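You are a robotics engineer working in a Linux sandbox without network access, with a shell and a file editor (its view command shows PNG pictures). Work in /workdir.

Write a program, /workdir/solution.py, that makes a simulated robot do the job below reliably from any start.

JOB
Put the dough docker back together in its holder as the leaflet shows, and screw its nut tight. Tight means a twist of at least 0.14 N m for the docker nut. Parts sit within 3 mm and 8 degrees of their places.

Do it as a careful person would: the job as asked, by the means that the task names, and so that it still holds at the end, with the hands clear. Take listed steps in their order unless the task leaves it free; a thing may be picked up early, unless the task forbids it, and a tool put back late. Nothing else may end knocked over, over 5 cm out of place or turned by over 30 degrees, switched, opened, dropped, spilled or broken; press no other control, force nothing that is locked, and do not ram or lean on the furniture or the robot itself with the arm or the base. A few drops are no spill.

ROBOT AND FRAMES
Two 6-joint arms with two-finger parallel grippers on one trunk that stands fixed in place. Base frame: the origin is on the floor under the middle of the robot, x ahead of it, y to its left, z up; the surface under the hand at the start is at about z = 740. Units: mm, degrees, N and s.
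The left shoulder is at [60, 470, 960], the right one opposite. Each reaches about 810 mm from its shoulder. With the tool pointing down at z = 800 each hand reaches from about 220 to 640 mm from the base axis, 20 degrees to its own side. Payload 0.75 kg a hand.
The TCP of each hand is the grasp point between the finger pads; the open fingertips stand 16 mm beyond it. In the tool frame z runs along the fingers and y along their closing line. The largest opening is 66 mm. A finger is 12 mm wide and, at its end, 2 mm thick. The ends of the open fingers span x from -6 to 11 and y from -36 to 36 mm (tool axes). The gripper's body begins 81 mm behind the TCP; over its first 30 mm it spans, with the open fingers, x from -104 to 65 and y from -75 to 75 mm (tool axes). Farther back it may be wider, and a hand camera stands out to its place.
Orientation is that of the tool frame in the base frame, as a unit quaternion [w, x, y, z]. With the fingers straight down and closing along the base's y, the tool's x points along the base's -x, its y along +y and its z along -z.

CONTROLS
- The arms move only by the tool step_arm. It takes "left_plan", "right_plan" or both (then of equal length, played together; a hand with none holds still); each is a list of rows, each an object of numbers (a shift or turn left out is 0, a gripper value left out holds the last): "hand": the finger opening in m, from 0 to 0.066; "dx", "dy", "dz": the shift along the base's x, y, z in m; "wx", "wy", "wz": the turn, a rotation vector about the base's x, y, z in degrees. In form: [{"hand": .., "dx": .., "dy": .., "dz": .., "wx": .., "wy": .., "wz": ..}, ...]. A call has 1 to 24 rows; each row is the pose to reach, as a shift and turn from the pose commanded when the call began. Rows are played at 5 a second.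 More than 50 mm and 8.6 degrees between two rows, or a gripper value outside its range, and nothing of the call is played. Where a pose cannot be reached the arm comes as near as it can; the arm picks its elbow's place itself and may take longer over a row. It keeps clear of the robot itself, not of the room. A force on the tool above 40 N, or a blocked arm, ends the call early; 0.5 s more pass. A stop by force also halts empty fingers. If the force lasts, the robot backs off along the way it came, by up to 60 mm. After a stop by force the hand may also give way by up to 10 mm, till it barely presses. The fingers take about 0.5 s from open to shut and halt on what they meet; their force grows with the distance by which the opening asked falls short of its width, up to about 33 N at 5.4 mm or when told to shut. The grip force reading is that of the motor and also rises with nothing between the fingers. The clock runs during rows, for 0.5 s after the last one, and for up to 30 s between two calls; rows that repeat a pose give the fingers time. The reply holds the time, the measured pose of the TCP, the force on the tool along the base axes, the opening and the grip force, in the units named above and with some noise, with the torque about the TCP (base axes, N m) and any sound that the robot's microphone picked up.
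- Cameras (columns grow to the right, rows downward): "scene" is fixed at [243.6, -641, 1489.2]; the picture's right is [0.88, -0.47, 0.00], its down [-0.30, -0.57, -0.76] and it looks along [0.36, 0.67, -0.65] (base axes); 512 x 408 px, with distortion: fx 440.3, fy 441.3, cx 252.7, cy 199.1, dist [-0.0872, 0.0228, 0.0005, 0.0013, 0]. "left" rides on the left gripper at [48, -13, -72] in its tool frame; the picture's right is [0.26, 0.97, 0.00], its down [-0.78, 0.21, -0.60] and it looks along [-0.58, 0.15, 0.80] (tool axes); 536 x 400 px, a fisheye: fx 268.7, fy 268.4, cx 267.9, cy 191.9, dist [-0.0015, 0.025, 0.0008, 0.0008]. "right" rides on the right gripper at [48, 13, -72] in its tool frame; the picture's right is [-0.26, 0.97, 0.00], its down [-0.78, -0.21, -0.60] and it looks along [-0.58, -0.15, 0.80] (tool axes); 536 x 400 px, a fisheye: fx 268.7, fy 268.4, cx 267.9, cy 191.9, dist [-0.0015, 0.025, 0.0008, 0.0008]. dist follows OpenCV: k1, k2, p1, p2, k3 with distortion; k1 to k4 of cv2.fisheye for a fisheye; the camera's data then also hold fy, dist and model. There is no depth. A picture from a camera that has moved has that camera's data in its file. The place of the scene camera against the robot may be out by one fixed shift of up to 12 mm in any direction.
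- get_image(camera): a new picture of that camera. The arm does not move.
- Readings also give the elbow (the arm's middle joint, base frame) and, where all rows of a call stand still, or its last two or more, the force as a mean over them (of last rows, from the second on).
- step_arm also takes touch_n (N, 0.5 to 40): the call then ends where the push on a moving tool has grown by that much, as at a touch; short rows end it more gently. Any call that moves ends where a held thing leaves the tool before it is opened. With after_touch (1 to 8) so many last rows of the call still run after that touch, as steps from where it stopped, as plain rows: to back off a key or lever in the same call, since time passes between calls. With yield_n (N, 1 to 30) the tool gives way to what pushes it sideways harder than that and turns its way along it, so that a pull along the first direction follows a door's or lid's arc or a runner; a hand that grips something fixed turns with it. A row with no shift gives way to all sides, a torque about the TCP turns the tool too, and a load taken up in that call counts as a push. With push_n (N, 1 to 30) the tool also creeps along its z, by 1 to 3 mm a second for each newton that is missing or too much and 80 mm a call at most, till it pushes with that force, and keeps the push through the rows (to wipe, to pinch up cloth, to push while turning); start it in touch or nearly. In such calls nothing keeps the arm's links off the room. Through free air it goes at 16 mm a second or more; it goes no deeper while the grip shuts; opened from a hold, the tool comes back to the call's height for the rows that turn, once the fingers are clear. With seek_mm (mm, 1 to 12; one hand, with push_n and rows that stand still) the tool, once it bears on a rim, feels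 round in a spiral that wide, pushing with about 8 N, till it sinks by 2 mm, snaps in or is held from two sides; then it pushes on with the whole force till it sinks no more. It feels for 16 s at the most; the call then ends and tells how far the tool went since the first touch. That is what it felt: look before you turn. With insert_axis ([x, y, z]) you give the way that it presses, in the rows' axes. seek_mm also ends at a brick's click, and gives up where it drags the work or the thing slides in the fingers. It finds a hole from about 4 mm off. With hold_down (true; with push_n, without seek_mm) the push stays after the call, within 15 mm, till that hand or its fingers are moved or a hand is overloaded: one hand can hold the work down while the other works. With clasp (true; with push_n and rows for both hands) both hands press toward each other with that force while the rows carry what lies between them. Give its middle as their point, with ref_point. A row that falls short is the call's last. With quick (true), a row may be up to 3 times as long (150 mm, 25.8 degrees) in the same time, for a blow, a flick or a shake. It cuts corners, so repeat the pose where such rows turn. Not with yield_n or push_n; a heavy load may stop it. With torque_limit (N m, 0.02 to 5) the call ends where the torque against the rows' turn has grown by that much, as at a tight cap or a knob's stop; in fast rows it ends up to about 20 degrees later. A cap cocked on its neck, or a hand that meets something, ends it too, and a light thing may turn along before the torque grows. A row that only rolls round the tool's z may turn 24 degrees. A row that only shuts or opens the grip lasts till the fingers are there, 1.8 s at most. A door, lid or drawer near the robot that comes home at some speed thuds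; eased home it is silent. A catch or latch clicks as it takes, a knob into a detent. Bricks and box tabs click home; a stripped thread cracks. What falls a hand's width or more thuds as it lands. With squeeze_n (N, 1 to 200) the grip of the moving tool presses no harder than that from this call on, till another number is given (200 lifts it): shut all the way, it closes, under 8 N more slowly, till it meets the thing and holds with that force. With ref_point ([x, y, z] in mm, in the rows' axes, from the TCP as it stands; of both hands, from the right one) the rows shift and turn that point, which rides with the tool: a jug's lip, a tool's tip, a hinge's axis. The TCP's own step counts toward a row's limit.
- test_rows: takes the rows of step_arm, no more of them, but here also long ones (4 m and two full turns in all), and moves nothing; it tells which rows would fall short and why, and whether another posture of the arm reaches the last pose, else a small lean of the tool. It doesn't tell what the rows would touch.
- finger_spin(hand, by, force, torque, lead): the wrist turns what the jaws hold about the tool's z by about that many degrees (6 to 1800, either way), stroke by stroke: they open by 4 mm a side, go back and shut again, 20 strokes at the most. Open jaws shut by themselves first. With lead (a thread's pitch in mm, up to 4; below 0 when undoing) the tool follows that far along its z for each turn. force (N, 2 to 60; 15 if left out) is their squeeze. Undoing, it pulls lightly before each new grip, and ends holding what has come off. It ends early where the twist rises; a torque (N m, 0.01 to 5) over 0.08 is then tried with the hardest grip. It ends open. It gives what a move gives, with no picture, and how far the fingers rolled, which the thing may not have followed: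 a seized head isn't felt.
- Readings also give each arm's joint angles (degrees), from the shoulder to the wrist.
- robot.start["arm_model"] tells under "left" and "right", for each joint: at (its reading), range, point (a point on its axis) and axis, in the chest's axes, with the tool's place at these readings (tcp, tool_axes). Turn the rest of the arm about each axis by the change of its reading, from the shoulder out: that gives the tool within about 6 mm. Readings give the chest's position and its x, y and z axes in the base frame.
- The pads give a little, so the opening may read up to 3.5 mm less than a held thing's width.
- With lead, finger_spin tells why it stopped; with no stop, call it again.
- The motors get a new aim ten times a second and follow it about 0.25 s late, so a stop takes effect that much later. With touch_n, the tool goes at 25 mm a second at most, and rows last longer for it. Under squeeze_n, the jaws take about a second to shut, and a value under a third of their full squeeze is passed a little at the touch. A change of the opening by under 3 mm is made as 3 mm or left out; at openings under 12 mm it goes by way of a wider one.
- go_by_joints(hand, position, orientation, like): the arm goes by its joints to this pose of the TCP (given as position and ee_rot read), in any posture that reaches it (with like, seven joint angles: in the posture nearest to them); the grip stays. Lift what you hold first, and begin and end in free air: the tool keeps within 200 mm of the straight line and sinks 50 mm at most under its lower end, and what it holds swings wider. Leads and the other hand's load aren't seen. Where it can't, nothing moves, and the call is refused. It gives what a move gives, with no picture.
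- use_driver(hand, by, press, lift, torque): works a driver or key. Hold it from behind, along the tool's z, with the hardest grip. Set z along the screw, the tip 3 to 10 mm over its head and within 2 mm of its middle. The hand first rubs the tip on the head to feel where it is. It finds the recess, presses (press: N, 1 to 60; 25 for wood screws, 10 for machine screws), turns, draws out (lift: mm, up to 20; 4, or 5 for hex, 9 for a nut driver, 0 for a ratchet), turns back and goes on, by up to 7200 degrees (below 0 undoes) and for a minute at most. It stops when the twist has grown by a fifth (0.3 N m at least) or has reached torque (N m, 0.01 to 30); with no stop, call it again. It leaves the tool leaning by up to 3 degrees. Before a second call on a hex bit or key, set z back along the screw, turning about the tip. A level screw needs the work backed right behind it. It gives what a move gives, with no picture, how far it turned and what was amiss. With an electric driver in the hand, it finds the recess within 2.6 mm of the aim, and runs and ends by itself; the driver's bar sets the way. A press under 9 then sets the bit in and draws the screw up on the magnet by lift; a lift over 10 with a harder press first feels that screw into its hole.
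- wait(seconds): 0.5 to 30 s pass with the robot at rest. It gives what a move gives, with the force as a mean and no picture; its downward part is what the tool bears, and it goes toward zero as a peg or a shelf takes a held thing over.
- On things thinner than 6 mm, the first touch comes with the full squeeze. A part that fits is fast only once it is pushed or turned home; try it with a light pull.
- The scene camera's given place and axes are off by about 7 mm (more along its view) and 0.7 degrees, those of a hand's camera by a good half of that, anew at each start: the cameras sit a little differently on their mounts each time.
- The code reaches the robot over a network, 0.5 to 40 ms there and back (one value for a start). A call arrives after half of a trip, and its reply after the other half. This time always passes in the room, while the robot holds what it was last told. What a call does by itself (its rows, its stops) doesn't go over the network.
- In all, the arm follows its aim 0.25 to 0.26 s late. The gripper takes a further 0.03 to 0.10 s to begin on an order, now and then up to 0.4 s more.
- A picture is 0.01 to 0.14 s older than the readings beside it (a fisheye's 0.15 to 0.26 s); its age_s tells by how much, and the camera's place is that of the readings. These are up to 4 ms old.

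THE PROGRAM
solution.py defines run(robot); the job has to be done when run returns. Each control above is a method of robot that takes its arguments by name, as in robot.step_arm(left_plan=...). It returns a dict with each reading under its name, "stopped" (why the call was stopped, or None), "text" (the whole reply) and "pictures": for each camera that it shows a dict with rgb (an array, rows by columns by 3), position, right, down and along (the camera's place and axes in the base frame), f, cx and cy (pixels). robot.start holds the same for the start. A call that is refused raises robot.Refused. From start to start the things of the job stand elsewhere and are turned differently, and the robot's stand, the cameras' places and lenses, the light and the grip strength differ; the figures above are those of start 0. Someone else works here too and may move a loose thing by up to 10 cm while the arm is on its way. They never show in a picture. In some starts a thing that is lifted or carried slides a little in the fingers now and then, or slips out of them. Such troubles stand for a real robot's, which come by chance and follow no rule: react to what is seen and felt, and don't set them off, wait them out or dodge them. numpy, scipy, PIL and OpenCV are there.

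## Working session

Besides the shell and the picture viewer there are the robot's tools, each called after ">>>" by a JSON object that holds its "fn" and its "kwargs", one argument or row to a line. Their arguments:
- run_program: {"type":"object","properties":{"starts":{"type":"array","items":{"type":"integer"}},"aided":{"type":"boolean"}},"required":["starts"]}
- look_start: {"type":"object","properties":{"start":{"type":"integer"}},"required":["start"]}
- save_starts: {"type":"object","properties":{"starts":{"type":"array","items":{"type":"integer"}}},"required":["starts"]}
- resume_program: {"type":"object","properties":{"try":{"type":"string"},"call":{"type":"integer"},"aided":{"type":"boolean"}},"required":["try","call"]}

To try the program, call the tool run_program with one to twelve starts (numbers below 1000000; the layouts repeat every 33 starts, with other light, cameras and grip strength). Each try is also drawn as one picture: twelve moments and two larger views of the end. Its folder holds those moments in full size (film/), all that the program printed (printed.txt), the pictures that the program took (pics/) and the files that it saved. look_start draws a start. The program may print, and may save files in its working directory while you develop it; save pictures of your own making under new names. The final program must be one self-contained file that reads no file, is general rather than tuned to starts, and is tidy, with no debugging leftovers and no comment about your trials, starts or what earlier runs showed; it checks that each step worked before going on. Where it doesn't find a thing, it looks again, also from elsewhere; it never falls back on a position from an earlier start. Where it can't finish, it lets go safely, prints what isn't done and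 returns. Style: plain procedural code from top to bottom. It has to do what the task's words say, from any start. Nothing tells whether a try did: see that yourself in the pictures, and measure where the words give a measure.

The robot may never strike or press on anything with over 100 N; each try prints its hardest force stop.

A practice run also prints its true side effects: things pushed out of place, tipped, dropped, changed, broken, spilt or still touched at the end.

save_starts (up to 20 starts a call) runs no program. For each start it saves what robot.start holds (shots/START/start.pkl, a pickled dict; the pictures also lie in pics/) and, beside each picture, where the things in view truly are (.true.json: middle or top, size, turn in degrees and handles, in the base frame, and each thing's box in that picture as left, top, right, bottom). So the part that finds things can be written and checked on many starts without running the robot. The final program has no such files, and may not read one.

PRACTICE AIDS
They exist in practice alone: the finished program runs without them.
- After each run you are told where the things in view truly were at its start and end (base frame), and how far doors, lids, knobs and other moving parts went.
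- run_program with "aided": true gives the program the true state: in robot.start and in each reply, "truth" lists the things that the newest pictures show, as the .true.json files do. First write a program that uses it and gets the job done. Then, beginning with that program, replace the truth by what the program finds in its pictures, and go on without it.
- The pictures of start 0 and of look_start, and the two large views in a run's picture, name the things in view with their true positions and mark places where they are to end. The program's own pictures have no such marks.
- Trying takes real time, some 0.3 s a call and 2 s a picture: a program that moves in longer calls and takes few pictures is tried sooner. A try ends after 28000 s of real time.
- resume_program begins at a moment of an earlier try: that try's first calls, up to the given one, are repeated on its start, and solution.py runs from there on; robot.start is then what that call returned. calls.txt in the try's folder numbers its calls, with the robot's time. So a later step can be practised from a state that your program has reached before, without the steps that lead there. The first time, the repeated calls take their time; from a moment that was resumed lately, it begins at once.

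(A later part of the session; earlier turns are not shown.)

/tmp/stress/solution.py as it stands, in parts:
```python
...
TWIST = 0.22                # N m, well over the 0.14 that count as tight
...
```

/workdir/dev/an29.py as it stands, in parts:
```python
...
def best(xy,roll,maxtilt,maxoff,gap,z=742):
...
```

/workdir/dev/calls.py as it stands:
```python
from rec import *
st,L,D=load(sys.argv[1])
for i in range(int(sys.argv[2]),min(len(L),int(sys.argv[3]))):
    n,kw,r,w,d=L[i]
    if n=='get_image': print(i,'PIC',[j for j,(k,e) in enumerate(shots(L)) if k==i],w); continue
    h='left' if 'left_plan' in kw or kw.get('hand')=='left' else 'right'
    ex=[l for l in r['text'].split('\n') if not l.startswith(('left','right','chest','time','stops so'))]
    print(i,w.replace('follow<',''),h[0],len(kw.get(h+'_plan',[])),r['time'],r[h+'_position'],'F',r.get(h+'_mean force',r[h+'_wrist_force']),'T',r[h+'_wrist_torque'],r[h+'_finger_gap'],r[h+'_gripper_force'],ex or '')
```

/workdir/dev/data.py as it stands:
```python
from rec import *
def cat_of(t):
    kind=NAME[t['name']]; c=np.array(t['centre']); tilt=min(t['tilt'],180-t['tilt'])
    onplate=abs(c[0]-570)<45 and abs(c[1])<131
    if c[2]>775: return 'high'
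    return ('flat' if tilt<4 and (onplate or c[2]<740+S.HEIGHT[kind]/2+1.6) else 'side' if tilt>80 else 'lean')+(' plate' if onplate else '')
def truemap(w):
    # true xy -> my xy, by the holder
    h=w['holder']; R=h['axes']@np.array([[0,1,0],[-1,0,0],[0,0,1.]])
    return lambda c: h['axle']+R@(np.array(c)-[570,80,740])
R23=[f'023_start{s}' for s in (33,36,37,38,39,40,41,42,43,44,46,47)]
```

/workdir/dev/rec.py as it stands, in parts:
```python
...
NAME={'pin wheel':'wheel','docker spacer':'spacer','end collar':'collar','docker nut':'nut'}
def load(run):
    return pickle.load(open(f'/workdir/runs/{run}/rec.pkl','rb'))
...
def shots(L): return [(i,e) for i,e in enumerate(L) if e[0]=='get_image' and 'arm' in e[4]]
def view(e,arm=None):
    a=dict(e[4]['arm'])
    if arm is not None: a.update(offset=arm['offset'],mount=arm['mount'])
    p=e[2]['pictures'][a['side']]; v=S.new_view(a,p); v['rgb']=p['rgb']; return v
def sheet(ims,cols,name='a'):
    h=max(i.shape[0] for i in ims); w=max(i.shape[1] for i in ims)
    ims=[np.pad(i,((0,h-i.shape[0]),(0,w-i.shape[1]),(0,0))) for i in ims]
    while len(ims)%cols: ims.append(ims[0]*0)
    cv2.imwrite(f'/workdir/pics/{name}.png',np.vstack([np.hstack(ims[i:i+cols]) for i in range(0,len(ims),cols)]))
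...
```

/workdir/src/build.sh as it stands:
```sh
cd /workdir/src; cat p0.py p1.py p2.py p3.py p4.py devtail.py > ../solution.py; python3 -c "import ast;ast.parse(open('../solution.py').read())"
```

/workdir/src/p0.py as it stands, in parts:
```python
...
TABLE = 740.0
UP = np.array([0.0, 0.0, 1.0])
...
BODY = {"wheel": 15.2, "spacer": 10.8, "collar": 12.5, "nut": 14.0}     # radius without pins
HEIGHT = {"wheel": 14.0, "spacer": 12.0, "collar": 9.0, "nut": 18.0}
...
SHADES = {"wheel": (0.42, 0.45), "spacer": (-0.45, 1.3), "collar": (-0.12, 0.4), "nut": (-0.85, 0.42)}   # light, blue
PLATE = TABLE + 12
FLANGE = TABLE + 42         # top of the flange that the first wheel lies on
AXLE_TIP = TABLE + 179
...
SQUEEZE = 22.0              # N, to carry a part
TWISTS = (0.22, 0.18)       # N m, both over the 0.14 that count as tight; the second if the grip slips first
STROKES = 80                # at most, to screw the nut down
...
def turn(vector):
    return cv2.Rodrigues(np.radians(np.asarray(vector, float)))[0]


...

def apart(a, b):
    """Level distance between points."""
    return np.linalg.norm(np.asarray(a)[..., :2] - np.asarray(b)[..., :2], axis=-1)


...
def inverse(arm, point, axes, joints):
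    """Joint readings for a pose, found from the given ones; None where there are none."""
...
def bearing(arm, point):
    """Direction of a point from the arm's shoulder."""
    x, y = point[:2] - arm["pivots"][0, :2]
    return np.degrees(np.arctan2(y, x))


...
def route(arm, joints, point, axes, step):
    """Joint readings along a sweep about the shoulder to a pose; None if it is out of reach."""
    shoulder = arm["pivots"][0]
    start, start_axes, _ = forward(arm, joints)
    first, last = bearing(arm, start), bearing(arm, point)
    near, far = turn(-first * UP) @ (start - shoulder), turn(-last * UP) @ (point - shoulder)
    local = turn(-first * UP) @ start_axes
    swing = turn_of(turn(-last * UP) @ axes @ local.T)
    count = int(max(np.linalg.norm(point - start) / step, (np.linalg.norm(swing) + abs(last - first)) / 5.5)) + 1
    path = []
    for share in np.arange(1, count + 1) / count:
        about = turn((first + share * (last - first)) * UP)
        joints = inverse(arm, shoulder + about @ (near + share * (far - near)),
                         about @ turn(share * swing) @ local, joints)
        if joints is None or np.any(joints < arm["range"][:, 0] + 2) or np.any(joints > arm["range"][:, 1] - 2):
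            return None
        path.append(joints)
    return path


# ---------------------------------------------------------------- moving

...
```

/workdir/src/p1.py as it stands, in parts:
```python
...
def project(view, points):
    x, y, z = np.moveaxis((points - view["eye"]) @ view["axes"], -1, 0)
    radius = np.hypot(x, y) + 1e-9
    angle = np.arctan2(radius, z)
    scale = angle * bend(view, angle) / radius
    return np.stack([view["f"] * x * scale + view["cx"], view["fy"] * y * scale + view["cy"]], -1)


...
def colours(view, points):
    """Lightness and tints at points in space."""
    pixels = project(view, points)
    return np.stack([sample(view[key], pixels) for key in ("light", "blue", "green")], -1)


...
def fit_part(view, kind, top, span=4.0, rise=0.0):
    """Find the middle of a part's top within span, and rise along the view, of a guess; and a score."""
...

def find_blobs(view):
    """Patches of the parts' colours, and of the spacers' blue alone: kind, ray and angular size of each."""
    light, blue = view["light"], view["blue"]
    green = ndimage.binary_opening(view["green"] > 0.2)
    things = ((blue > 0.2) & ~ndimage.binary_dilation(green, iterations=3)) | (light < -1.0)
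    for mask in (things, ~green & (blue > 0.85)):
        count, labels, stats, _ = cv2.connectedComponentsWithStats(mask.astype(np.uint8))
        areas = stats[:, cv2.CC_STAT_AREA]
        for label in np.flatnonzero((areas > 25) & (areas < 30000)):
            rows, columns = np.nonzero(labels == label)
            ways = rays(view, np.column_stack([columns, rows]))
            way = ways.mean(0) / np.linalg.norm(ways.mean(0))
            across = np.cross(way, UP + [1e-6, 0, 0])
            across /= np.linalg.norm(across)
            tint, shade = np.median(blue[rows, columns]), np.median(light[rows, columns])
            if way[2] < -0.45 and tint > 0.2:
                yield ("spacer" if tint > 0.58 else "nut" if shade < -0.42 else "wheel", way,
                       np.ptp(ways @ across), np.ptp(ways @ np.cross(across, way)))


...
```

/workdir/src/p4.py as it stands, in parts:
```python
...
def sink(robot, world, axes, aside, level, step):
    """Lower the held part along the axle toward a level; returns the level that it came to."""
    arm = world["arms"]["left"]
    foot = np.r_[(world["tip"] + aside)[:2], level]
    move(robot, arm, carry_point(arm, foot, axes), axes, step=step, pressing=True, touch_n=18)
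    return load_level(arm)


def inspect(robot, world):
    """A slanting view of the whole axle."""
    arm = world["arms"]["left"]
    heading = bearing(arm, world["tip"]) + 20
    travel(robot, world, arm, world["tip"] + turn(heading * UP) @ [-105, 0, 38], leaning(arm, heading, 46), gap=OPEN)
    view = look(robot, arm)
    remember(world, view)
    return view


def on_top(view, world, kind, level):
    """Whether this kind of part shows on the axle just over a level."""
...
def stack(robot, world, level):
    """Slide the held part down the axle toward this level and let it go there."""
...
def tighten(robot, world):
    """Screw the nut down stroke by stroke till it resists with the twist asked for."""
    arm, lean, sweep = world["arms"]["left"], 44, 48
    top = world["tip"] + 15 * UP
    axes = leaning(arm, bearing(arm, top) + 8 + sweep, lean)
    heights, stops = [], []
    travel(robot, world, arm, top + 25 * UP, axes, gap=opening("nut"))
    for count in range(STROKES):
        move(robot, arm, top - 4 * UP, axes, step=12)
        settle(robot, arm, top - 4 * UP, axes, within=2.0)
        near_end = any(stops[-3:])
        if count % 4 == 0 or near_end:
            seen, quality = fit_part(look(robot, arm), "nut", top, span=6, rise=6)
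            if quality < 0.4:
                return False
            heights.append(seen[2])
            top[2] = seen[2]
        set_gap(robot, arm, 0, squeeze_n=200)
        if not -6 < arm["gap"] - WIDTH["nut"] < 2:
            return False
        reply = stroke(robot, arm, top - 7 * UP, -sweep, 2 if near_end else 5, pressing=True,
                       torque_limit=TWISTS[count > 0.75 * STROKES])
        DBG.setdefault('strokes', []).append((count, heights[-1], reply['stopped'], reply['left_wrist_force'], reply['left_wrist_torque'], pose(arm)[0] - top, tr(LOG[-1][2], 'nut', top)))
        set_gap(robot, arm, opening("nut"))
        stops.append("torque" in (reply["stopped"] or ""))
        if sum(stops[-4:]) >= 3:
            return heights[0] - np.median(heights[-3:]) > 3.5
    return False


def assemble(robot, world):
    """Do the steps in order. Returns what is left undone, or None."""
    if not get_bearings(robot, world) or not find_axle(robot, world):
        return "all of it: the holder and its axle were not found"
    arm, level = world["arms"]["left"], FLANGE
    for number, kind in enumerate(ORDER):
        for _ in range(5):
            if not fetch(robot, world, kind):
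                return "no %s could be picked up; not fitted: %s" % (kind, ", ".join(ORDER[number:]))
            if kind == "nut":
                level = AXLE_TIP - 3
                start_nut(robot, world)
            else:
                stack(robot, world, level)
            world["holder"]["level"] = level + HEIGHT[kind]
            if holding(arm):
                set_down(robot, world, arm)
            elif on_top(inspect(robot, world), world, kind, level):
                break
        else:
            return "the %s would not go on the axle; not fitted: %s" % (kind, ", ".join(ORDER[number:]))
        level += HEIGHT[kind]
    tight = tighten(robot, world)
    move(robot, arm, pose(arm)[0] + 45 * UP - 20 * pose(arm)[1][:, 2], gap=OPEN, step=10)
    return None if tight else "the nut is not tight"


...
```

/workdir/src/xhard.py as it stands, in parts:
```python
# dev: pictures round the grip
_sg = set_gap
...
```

View /workdir/pics/a.png

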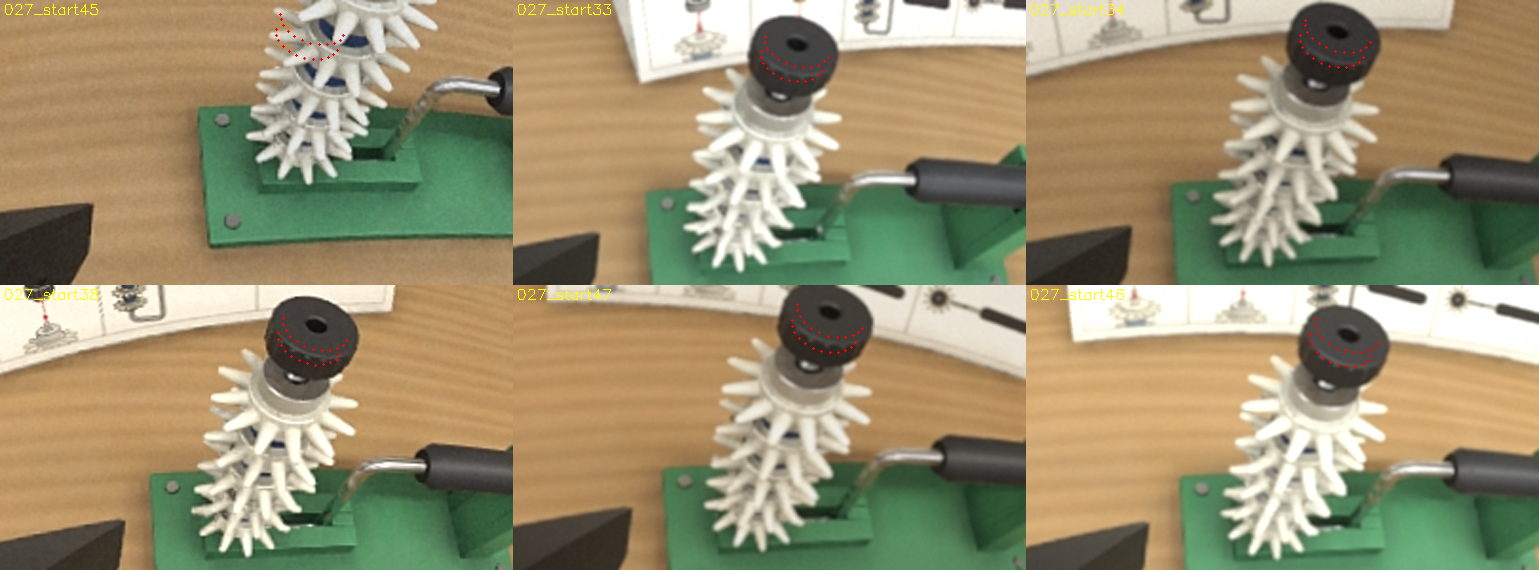

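```bash
cd /workdir && python3 dev/calls.py 027_start45 378 386 | cut -c1-250; python3 - <<'E'
import sys; sys.path.insert(0,'dev')
from rec import *
st,L,D=load('027_start45')
e=L[382]; f=e[4]['follow']; print(f[1],f[2],f[3],f[5],f[6]); print(e[2]['text'][-400:]); print(D['world']['tip'])
E
```

```text
378 move<sink<start_nut<assemble l 10 648.0 [568.5, 90.3, 928.3] F [4.3, -3.6, 4.3] T [0.13, 0.19, 0.0] 26.2 20.3 
379 stroke<start_nut<assemble l 8 650.2 [569.1, 91.9, 926.9] F [4.8, -3.1, 2.9] T [0.16, 0.04, 0.01] 26.2 20.5 
380 set_gap<let_go<start_nut<assemble l 3 651.6 [567.8, 92.6, 925.8] F [2.22, -1.58, 0.6] T [0.11, 0.05, -0.01] 48.3 0.1 
381 move<start_nut<assemble l 7 653.5 [571.8, 86.6, 972.5] F [0.0, 0.0, -0.1] T [-0.04, -0.08, -0.01] 48.3 0.0 
382 travel<inspect<assemble l 7 655.6 [476.4, 129.4, 962.0] F [-1.8, 2.8, 0.1] T [-0.08, -0.01, -0.05] 65.9 0.1 
383 PIC [84] look<look<inspect<assemble
384 travel<search<fetch<assemble r 13 658.9 [514.7, -239.1, 947.2] F [-4.1, -2.2, -1.2] T [0.04, -0.12, 0.01] 65.9 0.0 
385 PIC [85] look<look<search<fetch<assemble
[  41.4   58.6   14.   -14.7   88.1 -150.5] [[  42.7   41.1   49.4  -18.1   67.6 -145.2]
 [  44.    33.4   65.   -22.3   57.  -141.1]
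 [  45.4   27.6   77.1  -27.8   48.3 -136. ]
 [  46.7   22.8   87.4  -35.2   41.  -128.9]
 [  48.1   18.7   96.6  -45.5   35.  -119.1]] [  48.    17.    97.6  -44.9   35.1 -120.3] [477.3 104.2 957. ] [474.1 109.3 965.2]
.098, 0.989, 0.054]
right_wrist_force: [0.5, 0.7, 0.6]
right_wrist_torque: [-0.03, 0.0, 0.04]
right_finger_gap: 48.0
right_gripper_force: 0.1
right_joint angles: [19.2, -18.6, 0.0, 128.5, 3.9, 57.8, 6.2]
right_elbow: [23.2, -483.1, 1263.3]
left joints allow a turn about the tool's z of: [50.0, -290.0]
chest position: [0.0, 0.1, 959.9]
chest axes: [[1.0, 0.0, 0.0], [0.0, 1.0, 0.0], [0.0, 0.0, 1.0]]
[577.5  72.5 919. ]
```

```bash
cd /workdir && python3 - <<'E'
s=open('src/p0.py').read()
old=s[s.index("    path = []\n    for share in np.arange(1, count + 1)"):s.index("# ---------------------------------------------------------------- moving")]
new='''    path = [joints]
    for share in np.arange(1, count + 1) / count:
        about = turn((first + share * (last - first)) * UP)
        joints = inverse(arm, shoulder + about @ (near + share * (far - near)),
                         about @ turn(share * swing) @ local, joints)
        if joints is None or np.any(joints < arm["range"][:, 0] + 2) or np.any(joints > arm["range"][:, 1] - 2):
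            return None
        path += list(np.linspace(path[-1], joints, 2 + int(np.abs(joints - path[-1]).max() / 10))[1:])
    return path[1:]


'''
open('src/p0.py','w').write(s.replace(old,new))
s=open('src/p4.py').read()
s=s.replace('''def inspect(robot, world):
    """A slanting view of the whole axle."""
    arm = world["arms"]["left"]
    heading = bearing(arm, world["tip"]) + 20
''','''def inspect(robot, world, swing):
    """A slanting view of the whole axle."""
    arm = world["arms"]["left"]
    heading = bearing(arm, world["tip"]) + swing
''')
s=s.replace('[-105, 0, 38]','[-105, 0, 42]')
s=s.replace("elif on_top(inspect(robot, world), world, kind, level):","elif any(on_top(inspect(robot, world, swing), world, kind, level) for swing in (20, 40)):")
s=s.replace('''    heights, stops = [], []
''','''    stops = []
''')
s=s.replace('''            heights.append(seen[2])
''','')
s=s.replace("(count, heights[-1], reply","(count, top[2], reply")
s=s.replace('''pressing=True,
                       torque_limit=TWISTS[count > 0.75 * STROKES])''','''pressing=True, torque_limit=TWIST)''')
s=s.replace('''        if sum(stops[-4:]) >= 3:
            return heights[0] - np.median(heights[-3:]) > 3.5
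''','''        if sum(stops[-6:]) >= 3:
            return count * sweep > 1080     # it has run down the thread, and isn't just jammed
''')
open('src/p4.py','w').write(s)
s=open('src/p0.py').read()
s=s.replace('''TWISTS = (0.22, 0.18)       # N m, both over the 0.14 that count as tight; the second if the grip slips first''','''TWIST = 0.2                 # N m, well over the 0.14 that count as tight''')
open('src/p0.py','w').write(s)
E
sh src/build.sh
cat > dev/an45.py <<'E'
from data import *
ims=[]
for run in R23:
    st,L,D=load(run); m=truemap(D['world']); best={}
    for i,e in shots(L):
        a=e[4]['arm']
        for t in e[2]['truth']:
            if t['name'] in NAME and NAME[t['name']]!='wheel' and t['centre'][2]<775 and (4<t['tilt']<176 or (t['tilt']>170 and 'nut' in t['name'])):
                p=e[2]['pictures'][a['side']]; r=np.linalg.norm(np.array(t['centre'])-p['position']); key=(t['name'],t['tilt']//10,t['centre'][0]//10,t['centre'][1]//10)
                if r<best.get(key,(230,))[0]: best[key]=(r,e,t)
    for r,e,t in best.values():
        v=view(e); c=S.project(v,m(t['centre'])); h=int(32*268/r)
        im=cv2.getRectSubPix(v['rgb'][:,:,::-1].copy(),(2*h,2*h),tuple(c.tolist())); im=cv2.resize(im,(190,190),interpolation=cv2.INTER_CUBIC)
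        cv2.putText(im,'%s t%d z%d r%d'%(run[-2:],t['tilt'],t['centre'][2],r),(2,12),0,.45,(0,255,255),1); ims.append(im)
print(len(ims)); sheet(ims[:40],8)
E
python3 dev/an45.py
```

```text
45
```

View /workdir/pics/a.png

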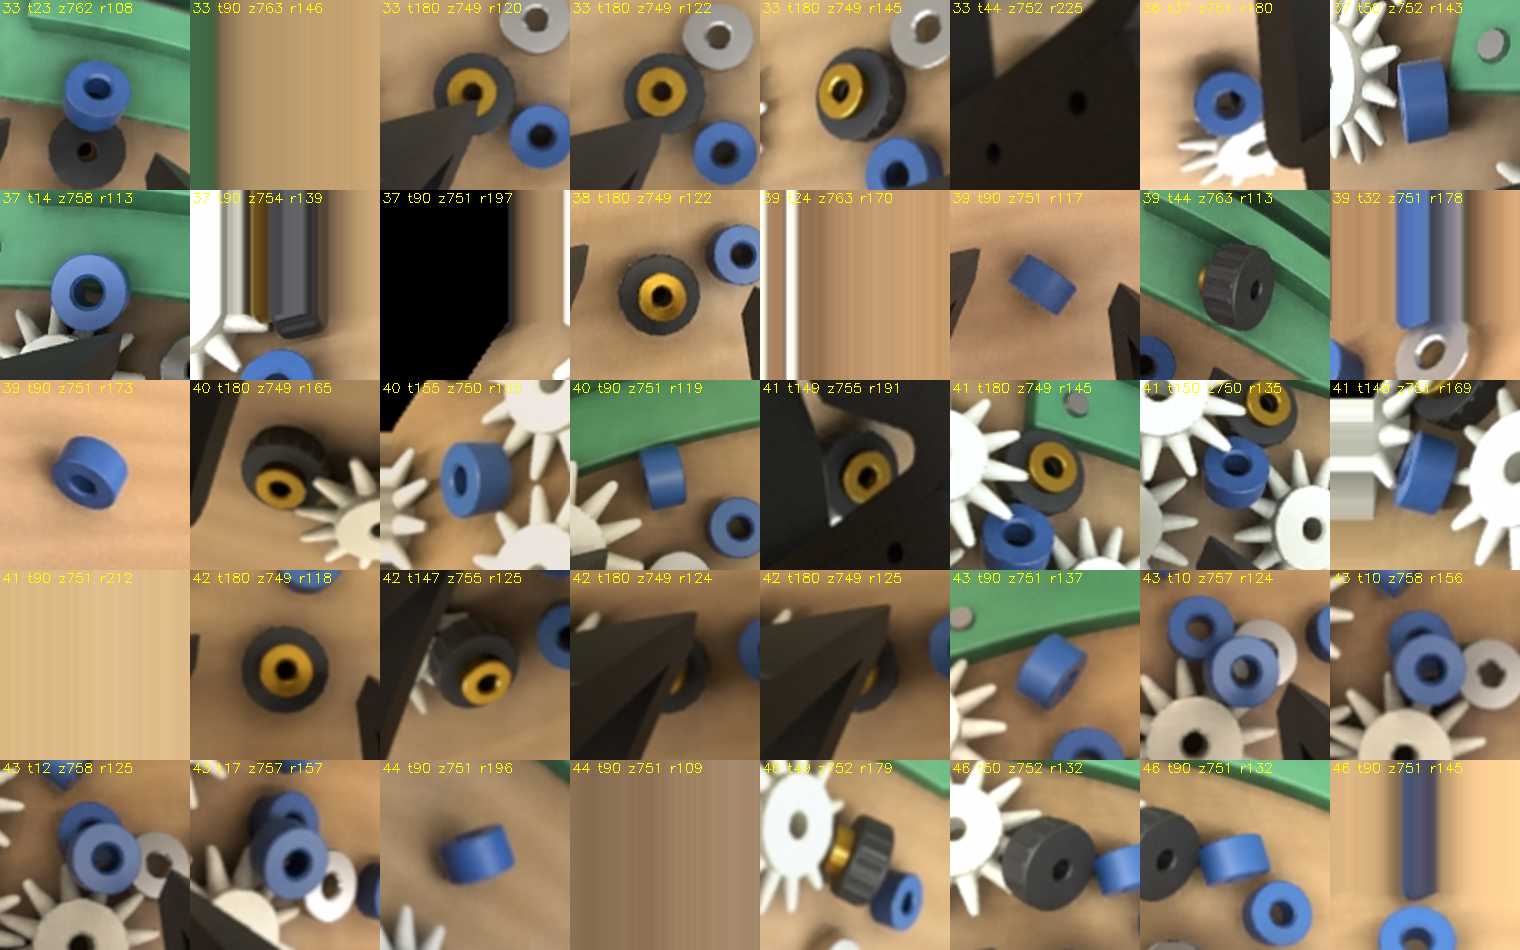

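```bash
cd /workdir && python3 - <<'E'
s=open('src/p0.py').read()
s=s.replace('''PLATE = TABLE + 12
''','''RESTS = {"spacer": [(0, 6.0), (90, 11.0)],      # ways to lie: tilt of the axis, height of the body's middle
         "nut": [(0, 12.0), (47, 13.5), (90, 14.0), (180, 6.0)]}
PLATE = TABLE + 12
''')
s=s.replace('''def apart(a, b):''','''def unit(vector):
    return vector / (np.linalg.norm(vector) + 1e-9)


def apart(a, b):''')
open('src/p0.py','w').write(s)
s=open('src/p1.py').read()
s=s.replace('''def find_blobs(view):''','''def fit_lie(view, part):
    """How a spacer or the nut lies, by its outline: the axis's tilt, the heading that it tilts to, and the place."""
    kind, floor = part["kind"], part["top"][2] - HEIGHT[part["kind"]]
    middle = np.r_[part["top"][:2], floor + 10]
    to_eye = unit(view["eye"] - middle)
    across = unit(np.cross(to_eye, [0, 1, 0]))
    grid = np.stack(np.mgrid[-30:31, -30:31], -1) @ np.array([across, np.cross(to_eye, across)])
    light, blue, _ = np.moveaxis(colours(view, middle + grid), -1, 0)
    body, brass = blue > 0.8 if kind == "spacer" else (light < -0.3) & (blue > 0.1), blue < -0.35

    def outline(axis, radius, half, shift):
        side = unit(np.cross(axis, to_eye))
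        up, points = np.cross(to_eye, side), grid[10:-10, 10:-10] - shift * axis
        chord = radius ** 2 - (points @ side) ** 2
        return (chord > 0) & (np.abs(points @ up) < half * abs(axis @ up) + abs(axis @ to_eye) * np.sqrt(np.abs(chord)))

    def cover(mask, shape):
        return cv2.matchTemplate((2.0 * mask - 1).astype(np.float32), shape.astype(np.float32), cv2.TM_CCORR)

    fits = []
    for tilt, height in RESTS[kind]:
        for heading in range(0, 360, 6) if tilt % 180 else [0]:
            axis = turn(heading * UP) @ turn([0, tilt, 0]) @ UP
            head, boss = outline(axis, BODY[kind], 6, 0), outline(axis, 7, 3, -9) & (kind == "nut")
            head, boss = (head, boss & ~head) if axis @ to_eye > 0 else (head & ~boss, boss)
            scores = cover(body, head) + cover(brass, boss)
            spot = middle + grid[20:-20, 20:-20].reshape(-1, 3)[scores.argmax()]
            spot += to_eye * (floor + height - spot[2]) / to_eye[2]
            fits.append((scores.max(), tilt, heading, np.r_[spot[:2], part["top"][2]]))
    return fits


def find_blobs(view):''')
open('src/p1.py','w').write(s)
E
sh src/build.sh
cat > dev/an46.py <<'E'
from data import *
from multiprocessing import Pool
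def one(run):
    st,L,D=load(run); m=truemap(D['world']); out=[]
    for k,(i,e) in enumerate(shots(L)):
        if 'look<look<pick' not in e[3] and 'set_down' not in e[3] and 'look<look<fetch' not in e[3]: continue
        v=view(e); tip=v['tool']+v['tool_axes']@S.TIPS
        for t in e[2]['truth']:
            kind=NAME.get(t['name'])
            if kind not in('spacer','nut') or t['centre'][2]>775: continue
            c=m(t['centre'])
            if S.apart(c,tip)>22: continue
            fl=752 if 'plate' in cat_of(t) else 740
            top,_=S.fit_part(v,kind,np.r_[c[:2],fl+S.HEIGHT[kind]],span=12)
            F=S.fit_lie(v,{'kind':kind,'top':top})
            best={tl:max((f for f in F if f[1]==tl),key=lambda f:f[0]) for tl,_ in S.RESTS[kind]}
            out.append((run,k,e[4]['arm']['side'],kind,t['tilt'],t['centre'][2],{a:round(b[0]) for a,b in best.items()},S.apart(best[0][3],top),v['eye'][2]))
    return out
if __name__=='__main__':
    import os
    runs=[r for r in sorted(os.listdir('runs')) if r[:3] in('023','025','027')]
    with Pool(2) as p: R=sum(p.map(one,runs),[])
    pickle.dump(R,open('/tmp/an46.pkl','wb'))
E
python3 dev/an46.py; cat > dev/an46b.py <<'E'
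import pickle,numpy as np
R=pickle.load(open('/tmp/an46.pkl','rb'))
for side in('left','right'):
  for kind in('spacer','nut'):
    x=[r for r in R if r[2]==side and r[3]==kind and (r[4]<4 or (kind=='spacer' and r[4]>176))]
    m=np.array([(max(v for k,v in r[6].items() if k)-r[6][0])/r[6][0] for r in x]); print(side,kind,len(x),'flat score',np.percentile([r[6][0] for r in x],[0,5,50]),'margin',np.percentile(m,[50,90,99,100]).round(2),'pos',np.percentile([r[7] for r in x],[50,95]).round(1))
    for r,mm in zip(x,m):
        if mm>0.03: print('    ',r[:7])
print()
for r in R:
    if not(r[4]<25 or (r[3]=='spacer' and r[4]>155)): print(r[:7])
E
python3 dev/an46b.py
```

```text
left spacer 281 flat score [187. 199. 233.] margin [-0.25 -0.13 -0.02  0.04] pos [0.4 0.6]
     ('023_start47', 19, 'left', 'spacer', 0, 746.0, {0: 199, 90: 207})
left nut 67 flat score [589.  597.6 611. ] margin [0.04 0.06 0.07 0.08] pos [0.8 1. ]
     ('023_start33', 36, 'left', 'nut', 0, 749.0, {0: 603, 47: 629, 90: 269, 180: 331})
     ('023_start33', 37, 'left', 'nut', 0, 749.0, {0: 609, 47: 635, 90: 279, 180: 335})
     ('023_start33', 57, 'left', 'nut', 0, 749.0, {0: 615, 47: 641, 90: 313, 180: 333})
     ('023_start33', 58, 'left', 'nut', 0, 749.0, {0: 603, 47: 629, 90: 321, 180: 339})
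     ('023_start36', 39, 'left', 'nut', 0, 749.0, {0: 597, 47: 625, 90: 282, 180: 327})
     ('023_start37', 44, 'left', 'nut', 0, 749.0, {0: 617, 47: 639, 90: 290, 180: 325})
     ('023_start37', 45, 'left', 'nut', 0, 749.0, {0: 613, 47: 641, 90: 307, 180: 341})
     ('023_start37', 65, 'left', 'nut', 0, 749.0, {0: 607, 47: 639, 90: 301, 180: 331})
     ('023_start37', 66, 'left', 'nut', 0, 749.0, {0: 607, 47: 641, 90: 315, 180: 349})
     ('023_start38', 40, 'left', 'nut', 0, 749.0, {0: 605, 47: 633, 90: 311, 180: 337})
     ('023_start39', 39, 'left', 'nut', 0, 749.0, {0: 613, 47: 635, 90: 276, 180: 325})
     ('023_start39', 40, 'left', 'nut', 0, 749.0, {0: 615, 47: 635, 90: 295, 180: 335})
     ('023_start41', 30, 'left', 'nut', 0, 749.0, {0: 617, 47: 651, 90: 282, 180: 321})
     ('023_start41', 31, 'left', 'nut', 0, 749.0, {0: 605, 47: 635, 90: 281, 180: 331})
     ('023_start42', 39, 'left', 'nut', 0, 749.0, {0: 605, 47: 647, 90: 263, 180: 309})
     ('023_start42', 40, 'left', 'nut', 0, 749.0, {0: 603, 47: 641, 90: 265, 180: 323})
     ('023_start43', 36, 'left', 'nut', 0, 749.0, {0: 611, 47: 647, 90: 266, 180: 321})
     ('023_start43', 37, 'left', 'nut', 0, 749.0, {0: 615, 47: 645, 90: 282, 180: 327})
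     ('023_start47', 39, 'left', 'nut', 0, 749.0, {0: 613, 47: 635, 90: 294, 180: 333})
     ('025_start12', 28, 'left', 'nut', 0, 749.0, {0: 619, 47: 645, 90: 300, 180: 325})
     ('025_start12', 29, 'left', 'nut', 0, 749.0, {0: 599, 47: 627, 90: 297, 180: 349})
     ('025_start12', 31, 'left', 'nut', 0, 749.0, {0: 599, 47: 623, 90: 274, 180: 327})
     ('025_start15', 46, 'left', 'nut', 0, 749.0, {0: 605, 47: 631, 90: 306, 180: 329})
     ('025_start15', 48, 'left', 'nut', 0, 749.0, {0: 615, 47: 643, 90: 296, 180: 325})
     ('025_start34', 32, 'left', 'nut', 0, 749.0, {0: 599, 47: 623, 90: 261, 180: 321})
     ('025_start34', 33, 'left', 'nut', 0, 749.0, {0: 599, 47: 621, 90: 282, 180: 329})
     ('025_start34', 35, 'left', 'nut', 0, 749.0, {0: 609, 47: 629, 90: 277, 180: 327})
     ('025_start48', 44, 'left', 'nut', 0, 749.0, {0: 633, 47: 655, 90: 316, 180: 325})
     ('025_start48', 47, 'left', 'nut', 0, 749.0, {0: 611, 47: 635, 90: 292, 180: 323})
     ('025_start7', 30, 'left', 'nut', 0, 749.0, {0: 615, 47: 641, 90: 285, 180: 329})
     ('025_start7', 31, 'left', 'nut', 0, 749.0, {0: 609, 47: 633, 90: 298, 180: 351})
     ('025_start7', 33, 'left', 'nut', 0, 749.0, {0: 613, 47: 635, 90: 286, 180: 323})
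     ('027_start33', 82, 'left', 'nut', 0, 749.0, {0: 607, 47: 629, 90: 271, 180: 325})
     ('027_start33', 83, 'left', 'nut', 0, 749.0, {0: 609, 47: 629, 90: 278, 180: 335})
     ('027_start34', 79, 'left', 'nut', 0, 749.0, {0: 615, 47: 639, 90: 288, 180: 329})
     ('027_start35', 79, 'left', 'nut', 0, 749.0, {0: 613, 47: 647, 90: 306, 180: 331})
     ('027_start35', 80, 'left', 'nut', 0, 749.0, {0: 613, 47: 641, 90: 312, 180: 349})
     ('027_start36', 71, 'left', 'nut', 0, 749.0, {0: 593, 47: 627, 90: 272, 180: 333})
     ('027_start36', 72, 'left', 'nut', 0, 749.0, {0: 611, 47: 633, 90: 303, 180: 345})
     ('027_start38', 80, 'left', 'nut', 0, 749.0, {0: 619, 47: 643, 90: 304, 180: 329})
     ('027_start38', 81, 'left', 'nut', 0, 749.0, {0: 603, 47: 629, 90: 306, 180: 347})
     ('027_start40', 78, 'left', 'nut', 0, 749.0, {0: 613, 47: 635, 90: 298, 180: 329})
     ('027_start42', 80, 'left', 'nut', 0, 749.0, {0: 613, 47: 663, 90: 273, 180: 311})
     ('027_start42', 81, 'left', 'nut', 0, 749.0, {0: 609, 47: 647, 90: 269, 180: 323})
     ('027_start43', 77, 'left', 'nut', 0, 749.0, {0: 625, 47: 667, 90: 287, 180: 325})
     ('027_start43', 78, 'left', 'nut', 0, 749.0, {0: 615, 47: 649, 90: 290, 180: 325})
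     ('027_start45', 80, 'left', 'nut', 0, 749.0, {0: 609, 47: 649, 90: 298, 180: 327})
     ('027_start45', 81, 'left', 'nut', 0, 749.0, {0: 619, 47: 649, 90: 306, 180: 339})
     ('027_start47', 80, 'left', 'nut', 0, 749.0, {0: 619, 47: 639, 90: 292, 180: 329})
     ('027_start47', 81, 'left', 'nut', 0, 749.0, {0: 607, 47: 635, 90: 306, 180: 345})
     ('027_start48', 79, 'left', 'nut', 0, 749.0, {0: 617, 47: 641, 90: 302, 180: 335})
     ('027_start48', 80, 'left', 'nut', 0, 749.0, {0: 613, 47: 637, 90: 312, 180: 337})
right spacer 178 flat score [207.  258.7 301. ] margin [0.06 0.1  0.13 0.26] pos [1.2 1.9]
     ('023_start33', 49, 'right', 'spacer', 0, 746.0, {0: 311, 90: 325})
     ('023_start33', 69, 'right', 'spacer', 0, 746.0, {0: 321, 90: 341})
     ('023_start33', 70, 'right', 'spacer', 0, 746.0, {0: 323, 90: 347})
     ('023_start33', 71, 'right', 'spacer', 0, 746.0, {0: 307, 90: 317})
     ('023_start37', 26, 'right', 'spacer', 0, 746.0, {0: 297, 90: 309})
     ('023_start37', 27, 'right', 'spacer', 0, 746.0, {0: 319, 90: 333})
     ('023_start37', 28, 'right', 'spacer', 0, 746.0, {0: 257, 90: 271})
     ('023_start37', 50, 'right', 'spacer', 0, 746.0, {0: 253, 90: 285})
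     ('023_start37', 51, 'right', 'spacer', 0, 746.0, {0: 279, 90: 309})
     ('023_start37', 52, 'right', 'spacer', 0, 746.0, {0: 265, 90: 285})
     ('023_start37', 71, 'right', 'spacer', 0, 746.0, {0: 289, 90: 299})
     ('023_start37', 72, 'right', 'spacer', 0, 746.0, {0: 309, 90: 333})
     ('023_start37', 73, 'right', 'spacer', 0, 746.0, {0: 251, 90: 275})
     ('023_start38', 60, 'right', 'spacer', 0, 746.0, {0: 279, 90: 299})
     ('023_start38', 61, 'right', 'spacer', 0, 746.0, {0: 287, 90: 311})
     ('023_start38', 62, 'right', 'spacer', 0, 746.0, {0: 289, 90: 303})
     ('023_start38', 69, 'right', 'spacer', 0, 746.0, {0: 309, 90: 333})
     ('023_start38', 70, 'right', 'spacer', 0, 746.0, {0: 329, 90: 349})
     ('023_start38', 71, 'right', 'spacer', 0, 746.0, {0: 317, 90: 337})
     ('023_start39', 46, 'right', 'spacer', 0, 746.0, {0: 311, 90: 329})
     ('023_start39', 47, 'right', 'spacer', 0, 746.0, {0: 287, 90: 297})
     ('023_start39', 63, 'right', 'spacer', 0, 746.0, {0: 289, 90: 305})
     ('023_start39', 64, 'right', 'spacer', 0, 746.0, {0: 321, 90: 343})
     ('023_start40', 42, 'right', 'spacer', 0, 746.0, {0: 259, 90: 281})
     ('023_start40', 43, 'right', 'spacer', 0, 746.0, {0: 291, 90: 315})
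     ('023_start40', 44, 'right', 'spacer', 0, 746.0, {0: 259, 90: 277})
     ('023_start40', 51, 'right', 'spacer', 0, 746.0, {0: 297, 90: 313})
     ('023_start40', 52, 'right', 'spacer', 0, 746.0, {0: 309, 90: 331})
     ('023_start40', 53, 'right', 'spacer', 0, 746.0, {0: 291, 90: 313})
     ('023_start41', 48, 'right', 'spacer', 0, 746.0, {0: 299, 90: 321})
     ('023_start41', 57, 'right', 'spacer', 0, 746.0, {0: 323, 90: 341})
     ('023_start41', 58, 'right', 'spacer', 0, 746.0, {0: 333, 90: 349})
     ('023_start41', 59, 'right', 'spacer', 0, 746.0, {0: 339, 90: 355})
     ('023_start41', 66, 'right', 'spacer', 0, 746.0, {0: 321, 90: 339})
     ('023_start41', 67, 'right', 'spacer', 0, 746.0, {0: 337, 90: 351})
     ('023_start41', 68, 'right', 'spacer', 0, 746.0, {0: 343, 90: 361})
     ('023_start42', 46, 'right', 'spacer', 0, 746.0, {0: 303, 90: 325})
     ('023_start42', 57, 'right', 'spacer', 0, 746.0, {0: 329, 90: 353})
     ('023_start43', 70, 'right', 'spacer', 0, 746.0, {0: 327, 90: 337})
     ('023_start46', 48, 'right', 'spacer', 0, 746.0, {0: 287, 90: 299})
     ('023_start46', 49, 'right', 'spacer', 0, 746.0, {0: 299, 90: 317})
     ('023_start46', 50, 'right', 'spacer', 0, 746.0, {0: 227, 90: 257})
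     ('023_start46', 60, 'right', 'spacer', 0, 746.0, {0: 279, 90: 293})
     ('023_start46', 61, 'right', 'spacer', 0, 746.0, {0: 293, 90: 313})
     ('023_start46', 62, 'right', 'spacer', 0, 746.0, {0: 263, 90: 287})
     ('023_start47', 25, 'right', 'spacer', 0, 746.0, {0: 335, 90: 361})
     ('023_start47', 26, 'right', 'spacer', 0, 746.0, {0: 281, 90: 301})
     ('023_start47', 57, 'right', 'spacer', 0, 746.0, {0: 331, 90: 349})
     ('023_start47', 59, 'right', 'spacer', 0, 746.0, {0: 291, 90: 321})
     ('023_start47', 69, 'right', 'spacer', 0, 746.0, {0: 339, 90: 367})
     ('023_start47', 71, 'right', 'spacer', 0, 746.0, {0: 299, 90: 327})
     ('025_start12', 32, 'right', 'spacer', 0, 746.0, {0: 301, 90: 327})
     ('025_start12', 33, 'right', 'spacer', 0, 746.0, {0: 275, 90: 309})
     ('025_start12', 34, 'right', 'spacer', 0, 746.0, {0: 329, 90: 349})
     ('025_start12', 39, 'right', 'spacer', 0, 746.0, {0: 273, 90: 287})
     ('025_start12', 40, 'right', 'spacer', 0, 746.0, {0: 289, 90: 313})
     ('025_start15', 15, 'right', 'spacer', 0, 746.0, {0: 301, 90: 323})
     ('025_start15', 16, 'right', 'spacer', 0, 746.0, {0: 261, 90: 285})
     ('025_start15', 17, 'right', 'spacer', 0, 746.0, {0: 287, 90: 315})
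     ('025_start15', 29, 'right', 'spacer', 0, 746.0, {0: 275, 90: 289})
     ('025_start15', 30, 'right', 'spacer', 0, 746.0, {0: 299, 90: 319})
     ('025_start38', 23, 'right', 'spacer', 0, 746.0, {0: 307, 90: 333})
     ('025_start38', 24, 'right', 'spacer', 0, 746.0, {0: 323, 90: 341})
     ('025_start38', 25, 'right', 'spacer', 0, 746.0, {0: 331, 90: 349})
     ('025_start38', 30, 'right', 'spacer', 0, 746.0, {0: 277, 90: 299})
     ('025_start38', 31, 'right', 'spacer', 0, 746.0, {0: 287, 90: 313})
     ('025_start38', 32, 'right', 'spacer', 0, 746.0, {0: 309, 90: 321})
     ('025_start38', 37, 'right', 'spacer', 0, 746.0, {0: 317, 90: 337})
     ('025_start38', 38, 'right', 'spacer', 0, 746.0, {0: 327, 90: 349})
     ('025_start38', 39, 'right', 'spacer', 0, 746.0, {0: 275, 90: 293})
     ('025_start38', 40, 'right', 'spacer', 0, 746.0, {0: 329, 90: 339})
     ('025_start38', 41, 'right', 'spacer', 0, 746.0, {0: 323, 90: 335})
     ('025_start38', 42, 'right', 'spacer', 0, 746.0, {0: 329, 90: 353})
     ('025_start48', 35, 'right', 'spacer', 0, 746.0, {0: 315, 90: 325})
     ('025_start7', 34, 'right', 'spacer', 0, 746.0, {0: 307, 90: 329})
     ('025_start7', 35, 'right', 'spacer', 0, 746.0, {0: 307, 90: 331})
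     ('025_start7', 36, 'right', 'spacer', 0, 746.0, {0: 301, 90: 329})
     ('025_start7', 41, 'right', 'spacer', 0, 746.0, {0: 293, 90: 305})
     ('025_start7', 42, 'right', 'spacer', 0, 746.0, {0: 299, 90: 321})
     ('027_start33', 57, 'right', 'spacer', 0, 746.0, {0: 353, 90: 367})
     ('027_start34', 40, 'right', 'spacer', 0, 746.0, {0: 295, 90: 309})
     ('027_start34', 41, 'right', 'spacer', 0, 746.0, {0: 317, 90: 337})
     ('027_start34', 42, 'right', 'spacer', 0, 746.0, {0: 283, 90: 295})
     ('027_start34', 58, 'right', 'spacer', 0, 746.0, {0: 301, 90: 319})
     ('027_start34', 59, 'right', 'spacer', 0, 746.0, {0: 267, 90: 283})
     ('027_start35', 41, 'right', 'spacer', 0, 746.0, {0: 299, 90: 315})
     ('027_start35', 53, 'right', 'spacer', 0, 746.0, {0: 317, 90: 335})
     ('027_start35', 54, 'right', 'spacer', 0, 746.0, {0: 329, 90: 347})
     ('027_start38', 30, 'right', 'spacer', 0, 746.0, {0: 273, 90: 301})
     ('027_start38', 31, 'right', 'spacer', 0, 746.0, {0: 283, 90: 313})
     ('027_start38', 43, 'right', 'spacer', 0, 746.0, {0: 279, 90: 311})
     ('027_start38', 44, 'right', 'spacer', 0, 746.0, {0: 307, 90: 333})
     ('027_start38', 45, 'right', 'spacer', 0, 746.0, {0: 277, 90: 305})
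     ('027_start38', 56, 'right', 'spacer', 0, 746.0, {0: 295, 90: 321})
     ('027_start38', 57, 'right', 'spacer', 0, 746.0, {0: 309, 90: 339})
     ('027_start38', 58, 'right', 'spacer', 0, 746.0, {0: 287, 90: 307})
     ('027_start40', 40, 'right', 'spacer', 0, 746.0, {0: 277, 90: 301})
     ('027_start40', 41, 'right', 'spacer', 0, 746.0, {0: 275, 90: 305})
     ('027_start40', 42, 'right', 'spacer', 0, 746.0, {0: 245, 90: 271})
     ('027_start40', 53, 'right', 'spacer', 0, 746.0, {0: 289, 90: 311})
     ('027_start40', 54, 'right', 'spacer', 0, 746.0, {0: 297, 90: 325})
     ('027_start40', 55, 'right', 'spacer', 0, 746.0, {0: 283, 90: 315})
     ('027_start42', 43, 'right', 'spacer', 0, 746.0, {0: 293, 90: 307})
     ('027_start42', 44, 'right', 'spacer', 0, 746.0, {0: 321, 90: 341})
     ('027_start42', 56, 'right', 'spacer', 0, 746.0, {0: 341, 90: 359})
     ('027_start42', 58, 'right', 'spacer', 0, 746.0, {0: 329, 90: 347})
     ('027_start43', 53, 'right', 'spacer', 0, 746.0, {0: 315, 90: 331})
     ('027_start43', 54, 'right', 'spacer', 0, 746.0, {0: 327, 90: 339})
     ('027_start45', 41, 'right', 'spacer', 0, 746.0, {0: 265, 90: 289})
     ('027_start45', 42, 'right', 'spacer', 0, 746.0, {0: 273, 90: 301})
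     ('027_start45', 43, 'right', 'spacer', 0, 746.0, {0: 259, 90: 275})
     ('027_start45', 54, 'right', 'spacer', 0, 746.0, {0: 279, 90: 313})
     ('027_start45', 55, 'right', 'spacer', 0, 746.0, {0: 281, 90: 313})
     ('027_start45', 56, 'right', 'spacer', 0, 746.0, {0: 303, 90: 325})
     ('027_start46', 40, 'right', 'spacer', 0, 746.0, {0: 271, 90: 291})
     ('027_start46', 41, 'right', 'spacer', 0, 746.0, {0: 295, 90: 313})
     ('027_start46', 42, 'right', 'spacer', 0, 746.0, {0: 249, 90: 279})
     ('027_start46', 53, 'right', 'spacer', 0, 746.0, {0: 271, 90: 289})
     ('027_start46', 54, 'right', 'spacer', 0, 746.0, {0: 289, 90: 313})
     ('027_start46', 55, 'right', 'spacer', 0, 746.0, {0: 207, 90: 261})
     ('027_start47', 30, 'right', 'spacer', 0, 746.0, {0: 307, 90: 329})
     ('027_start47', 31, 'right', 'spacer', 0, 746.0, {0: 319, 90: 345})
     ('027_start47', 32, 'right', 'spacer', 0, 746.0, {0: 281, 90: 301})
     ('027_start47', 43, 'right', 'spacer', 0, 746.0, {0: 321, 90: 341})
     ('027_start47', 44, 'right', 'spacer', 0, 746.0, {0: 337, 90: 349})
     ('027_start47', 45, 'right', 'spacer', 0, 746.0, {0: 301, 90: 327})
     ('027_start47', 56, 'right', 'spacer', 0, 746.0, {0: 323, 90: 353})
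     ('027_start47', 57, 'right', 'spacer', 0, 746.0, {0: 319, 90: 331})
     ('027_start47', 58, 'right', 'spacer', 0, 746.0, {0: 305, 90: 329})
     ('027_start48', 41, 'right', 'spacer', 0, 746.0, {0: 313, 90: 325})
     ('027_start48', 56, 'right', 'spacer', 0, 746.0, {0: 301, 90: 317})
right nut 90 flat score [551.  591.9 639. ] margin [0.03 0.04 0.04 0.05] pos [1.4 2.2]
     ('023_start36', 36, 'right', 'nut', 0, 749.0, {0: 649, 47: 673, 90: 530, 180: 309})
     ('023_start36', 38, 'right', 'nut', 0, 749.0, {0: 575, 47: 599, 90: 500, 180: 239})
     ('023_start37', 41, 'right', 'nut', 0, 749.0, {0: 621, 47: 641, 90: 522, 180: 277})
     ('023_start38', 36, 'right', 'nut', 0, 749.0, {0: 599, 47: 621, 90: 508, 180: 261})
     ('023_start40', 35, 'right', 'nut', 0, 749.0, {0: 601, 47: 621, 90: 478, 180: 279})
     ('023_start42', 36, 'right', 'nut', 0, 749.0, {0: 643, 47: 667, 90: 523, 180: 309})
     ('023_start43', 33, 'right', 'nut', 0, 749.0, {0: 641, 47: 661, 90: 535, 180: 295})
     ('023_start46', 33, 'right', 'nut', 0, 749.0, {0: 621, 47: 645, 90: 521, 180: 279})
     ('023_start47', 36, 'right', 'nut', 0, 749.0, {0: 631, 47: 659, 90: 522, 180: 289})
     ('025_start12', 26, 'right', 'nut', 0, 749.0, {0: 595, 47: 617, 90: 563, 180: 243})
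     ('025_start15', 38, 'right', 'nut', 0, 749.0, {0: 625, 47: 647, 90: 503, 180: 279})
     ('025_start15', 40, 'right', 'nut', 0, 749.0, {0: 605, 47: 627, 90: 601, 180: 257})
     ('025_start34', 29, 'right', 'nut', 0, 749.0, {0: 603, 47: 625, 90: 532, 180: 251})
     ('025_start34', 30, 'right', 'nut', 0, 749.0, {0: 565, 47: 591, 90: 578, 180: 207})
     ('027_start34', 76, 'right', 'nut', 0, 749.0, {0: 639, 47: 659, 90: 539, 180: 289})
     ('027_start35', 76, 'right', 'nut', 0, 749.0, {0: 603, 47: 625, 90: 502, 180: 275})
     ('027_start36', 69, 'right', 'nut', 0, 749.0, {0: 607, 47: 627, 90: 578, 180: 259})
     ('027_start36', 70, 'right', 'nut', 0, 749.0, {0: 551, 47: 573, 90: 488, 180: 217})
     ('027_start38', 77, 'right', 'nut', 0, 749.0, {0: 609, 47: 633, 90: 518, 180: 265})
     ('027_start38', 78, 'right', 'nut', 0, 749.0, {0: 591, 47: 617, 90: 565, 180: 241})
     ('027_start40', 74, 'right', 'nut', 0, 749.0, {0: 641, 47: 665, 90: 508, 180: 305})
     ('027_start40', 76, 'right', 'nut', 0, 749.0, {0: 585, 47: 611, 90: 482, 180: 253})
     ('027_start45', 79, 'right', 'nut', 0, 749.0, {0: 605, 47: 625, 90: 495, 180: 271})
     ('027_start46', 74, 'right', 'nut', 0, 749.0, {0: 623, 47: 647, 90: 509, 180: 283})
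     ('027_start46', 75, 'right', 'nut', 0, 749.0, {0: 621, 47: 641, 90: 572, 180: 277})
     ('027_start47', 77, 'right', 'nut', 0, 749.0, {0: 639, 47: 661, 90: 556, 180: 283})
     ('027_start47', 79, 'right', 'nut', 0, 749.0, {0: 615, 47: 635, 90: 536, 180: 267})

('023_start33', 63, 'left', 'nut', 180, 749.0, {0: 191, 47: 209, 90: 183, 180: 393})
('023_start38', 54, 'left', 'nut', 180, 749.0, {0: 109, 47: 123, 90: 118, 180: 401})
('023_start38', 55, 'left', 'nut', 180, 749.0, {0: 115, 47: 129, 90: 137, 180: 407})
('023_start39', 72, 'left', 'spacer', 90, 751.0, {0: 83, 90: 197})
('023_start39', 73, 'left', 'spacer', 90, 751.0, {0: 87, 90: 209})
('023_start42', 63, 'left', 'nut', 180, 749.0, {0: 101, 47: 105, 90: 92, 180: 395})
('023_start42', 64, 'left', 'nut', 180, 749.0, {0: 79, 47: 79, 90: 81, 180: 343})
('023_start47', 51, 'left', 'spacer', 90, 751.0, {0: 67, 90: 205})
('023_start47', 52, 'left', 'spacer', 90, 751.0, {0: 81, 90: 215})
('023_start47', 54, 'left', 'spacer', 90, 751.0, {0: 93, 90: 215})
('023_start47', 55, 'left', 'spacer', 90, 751.0, {0: 97, 90: 225})
```

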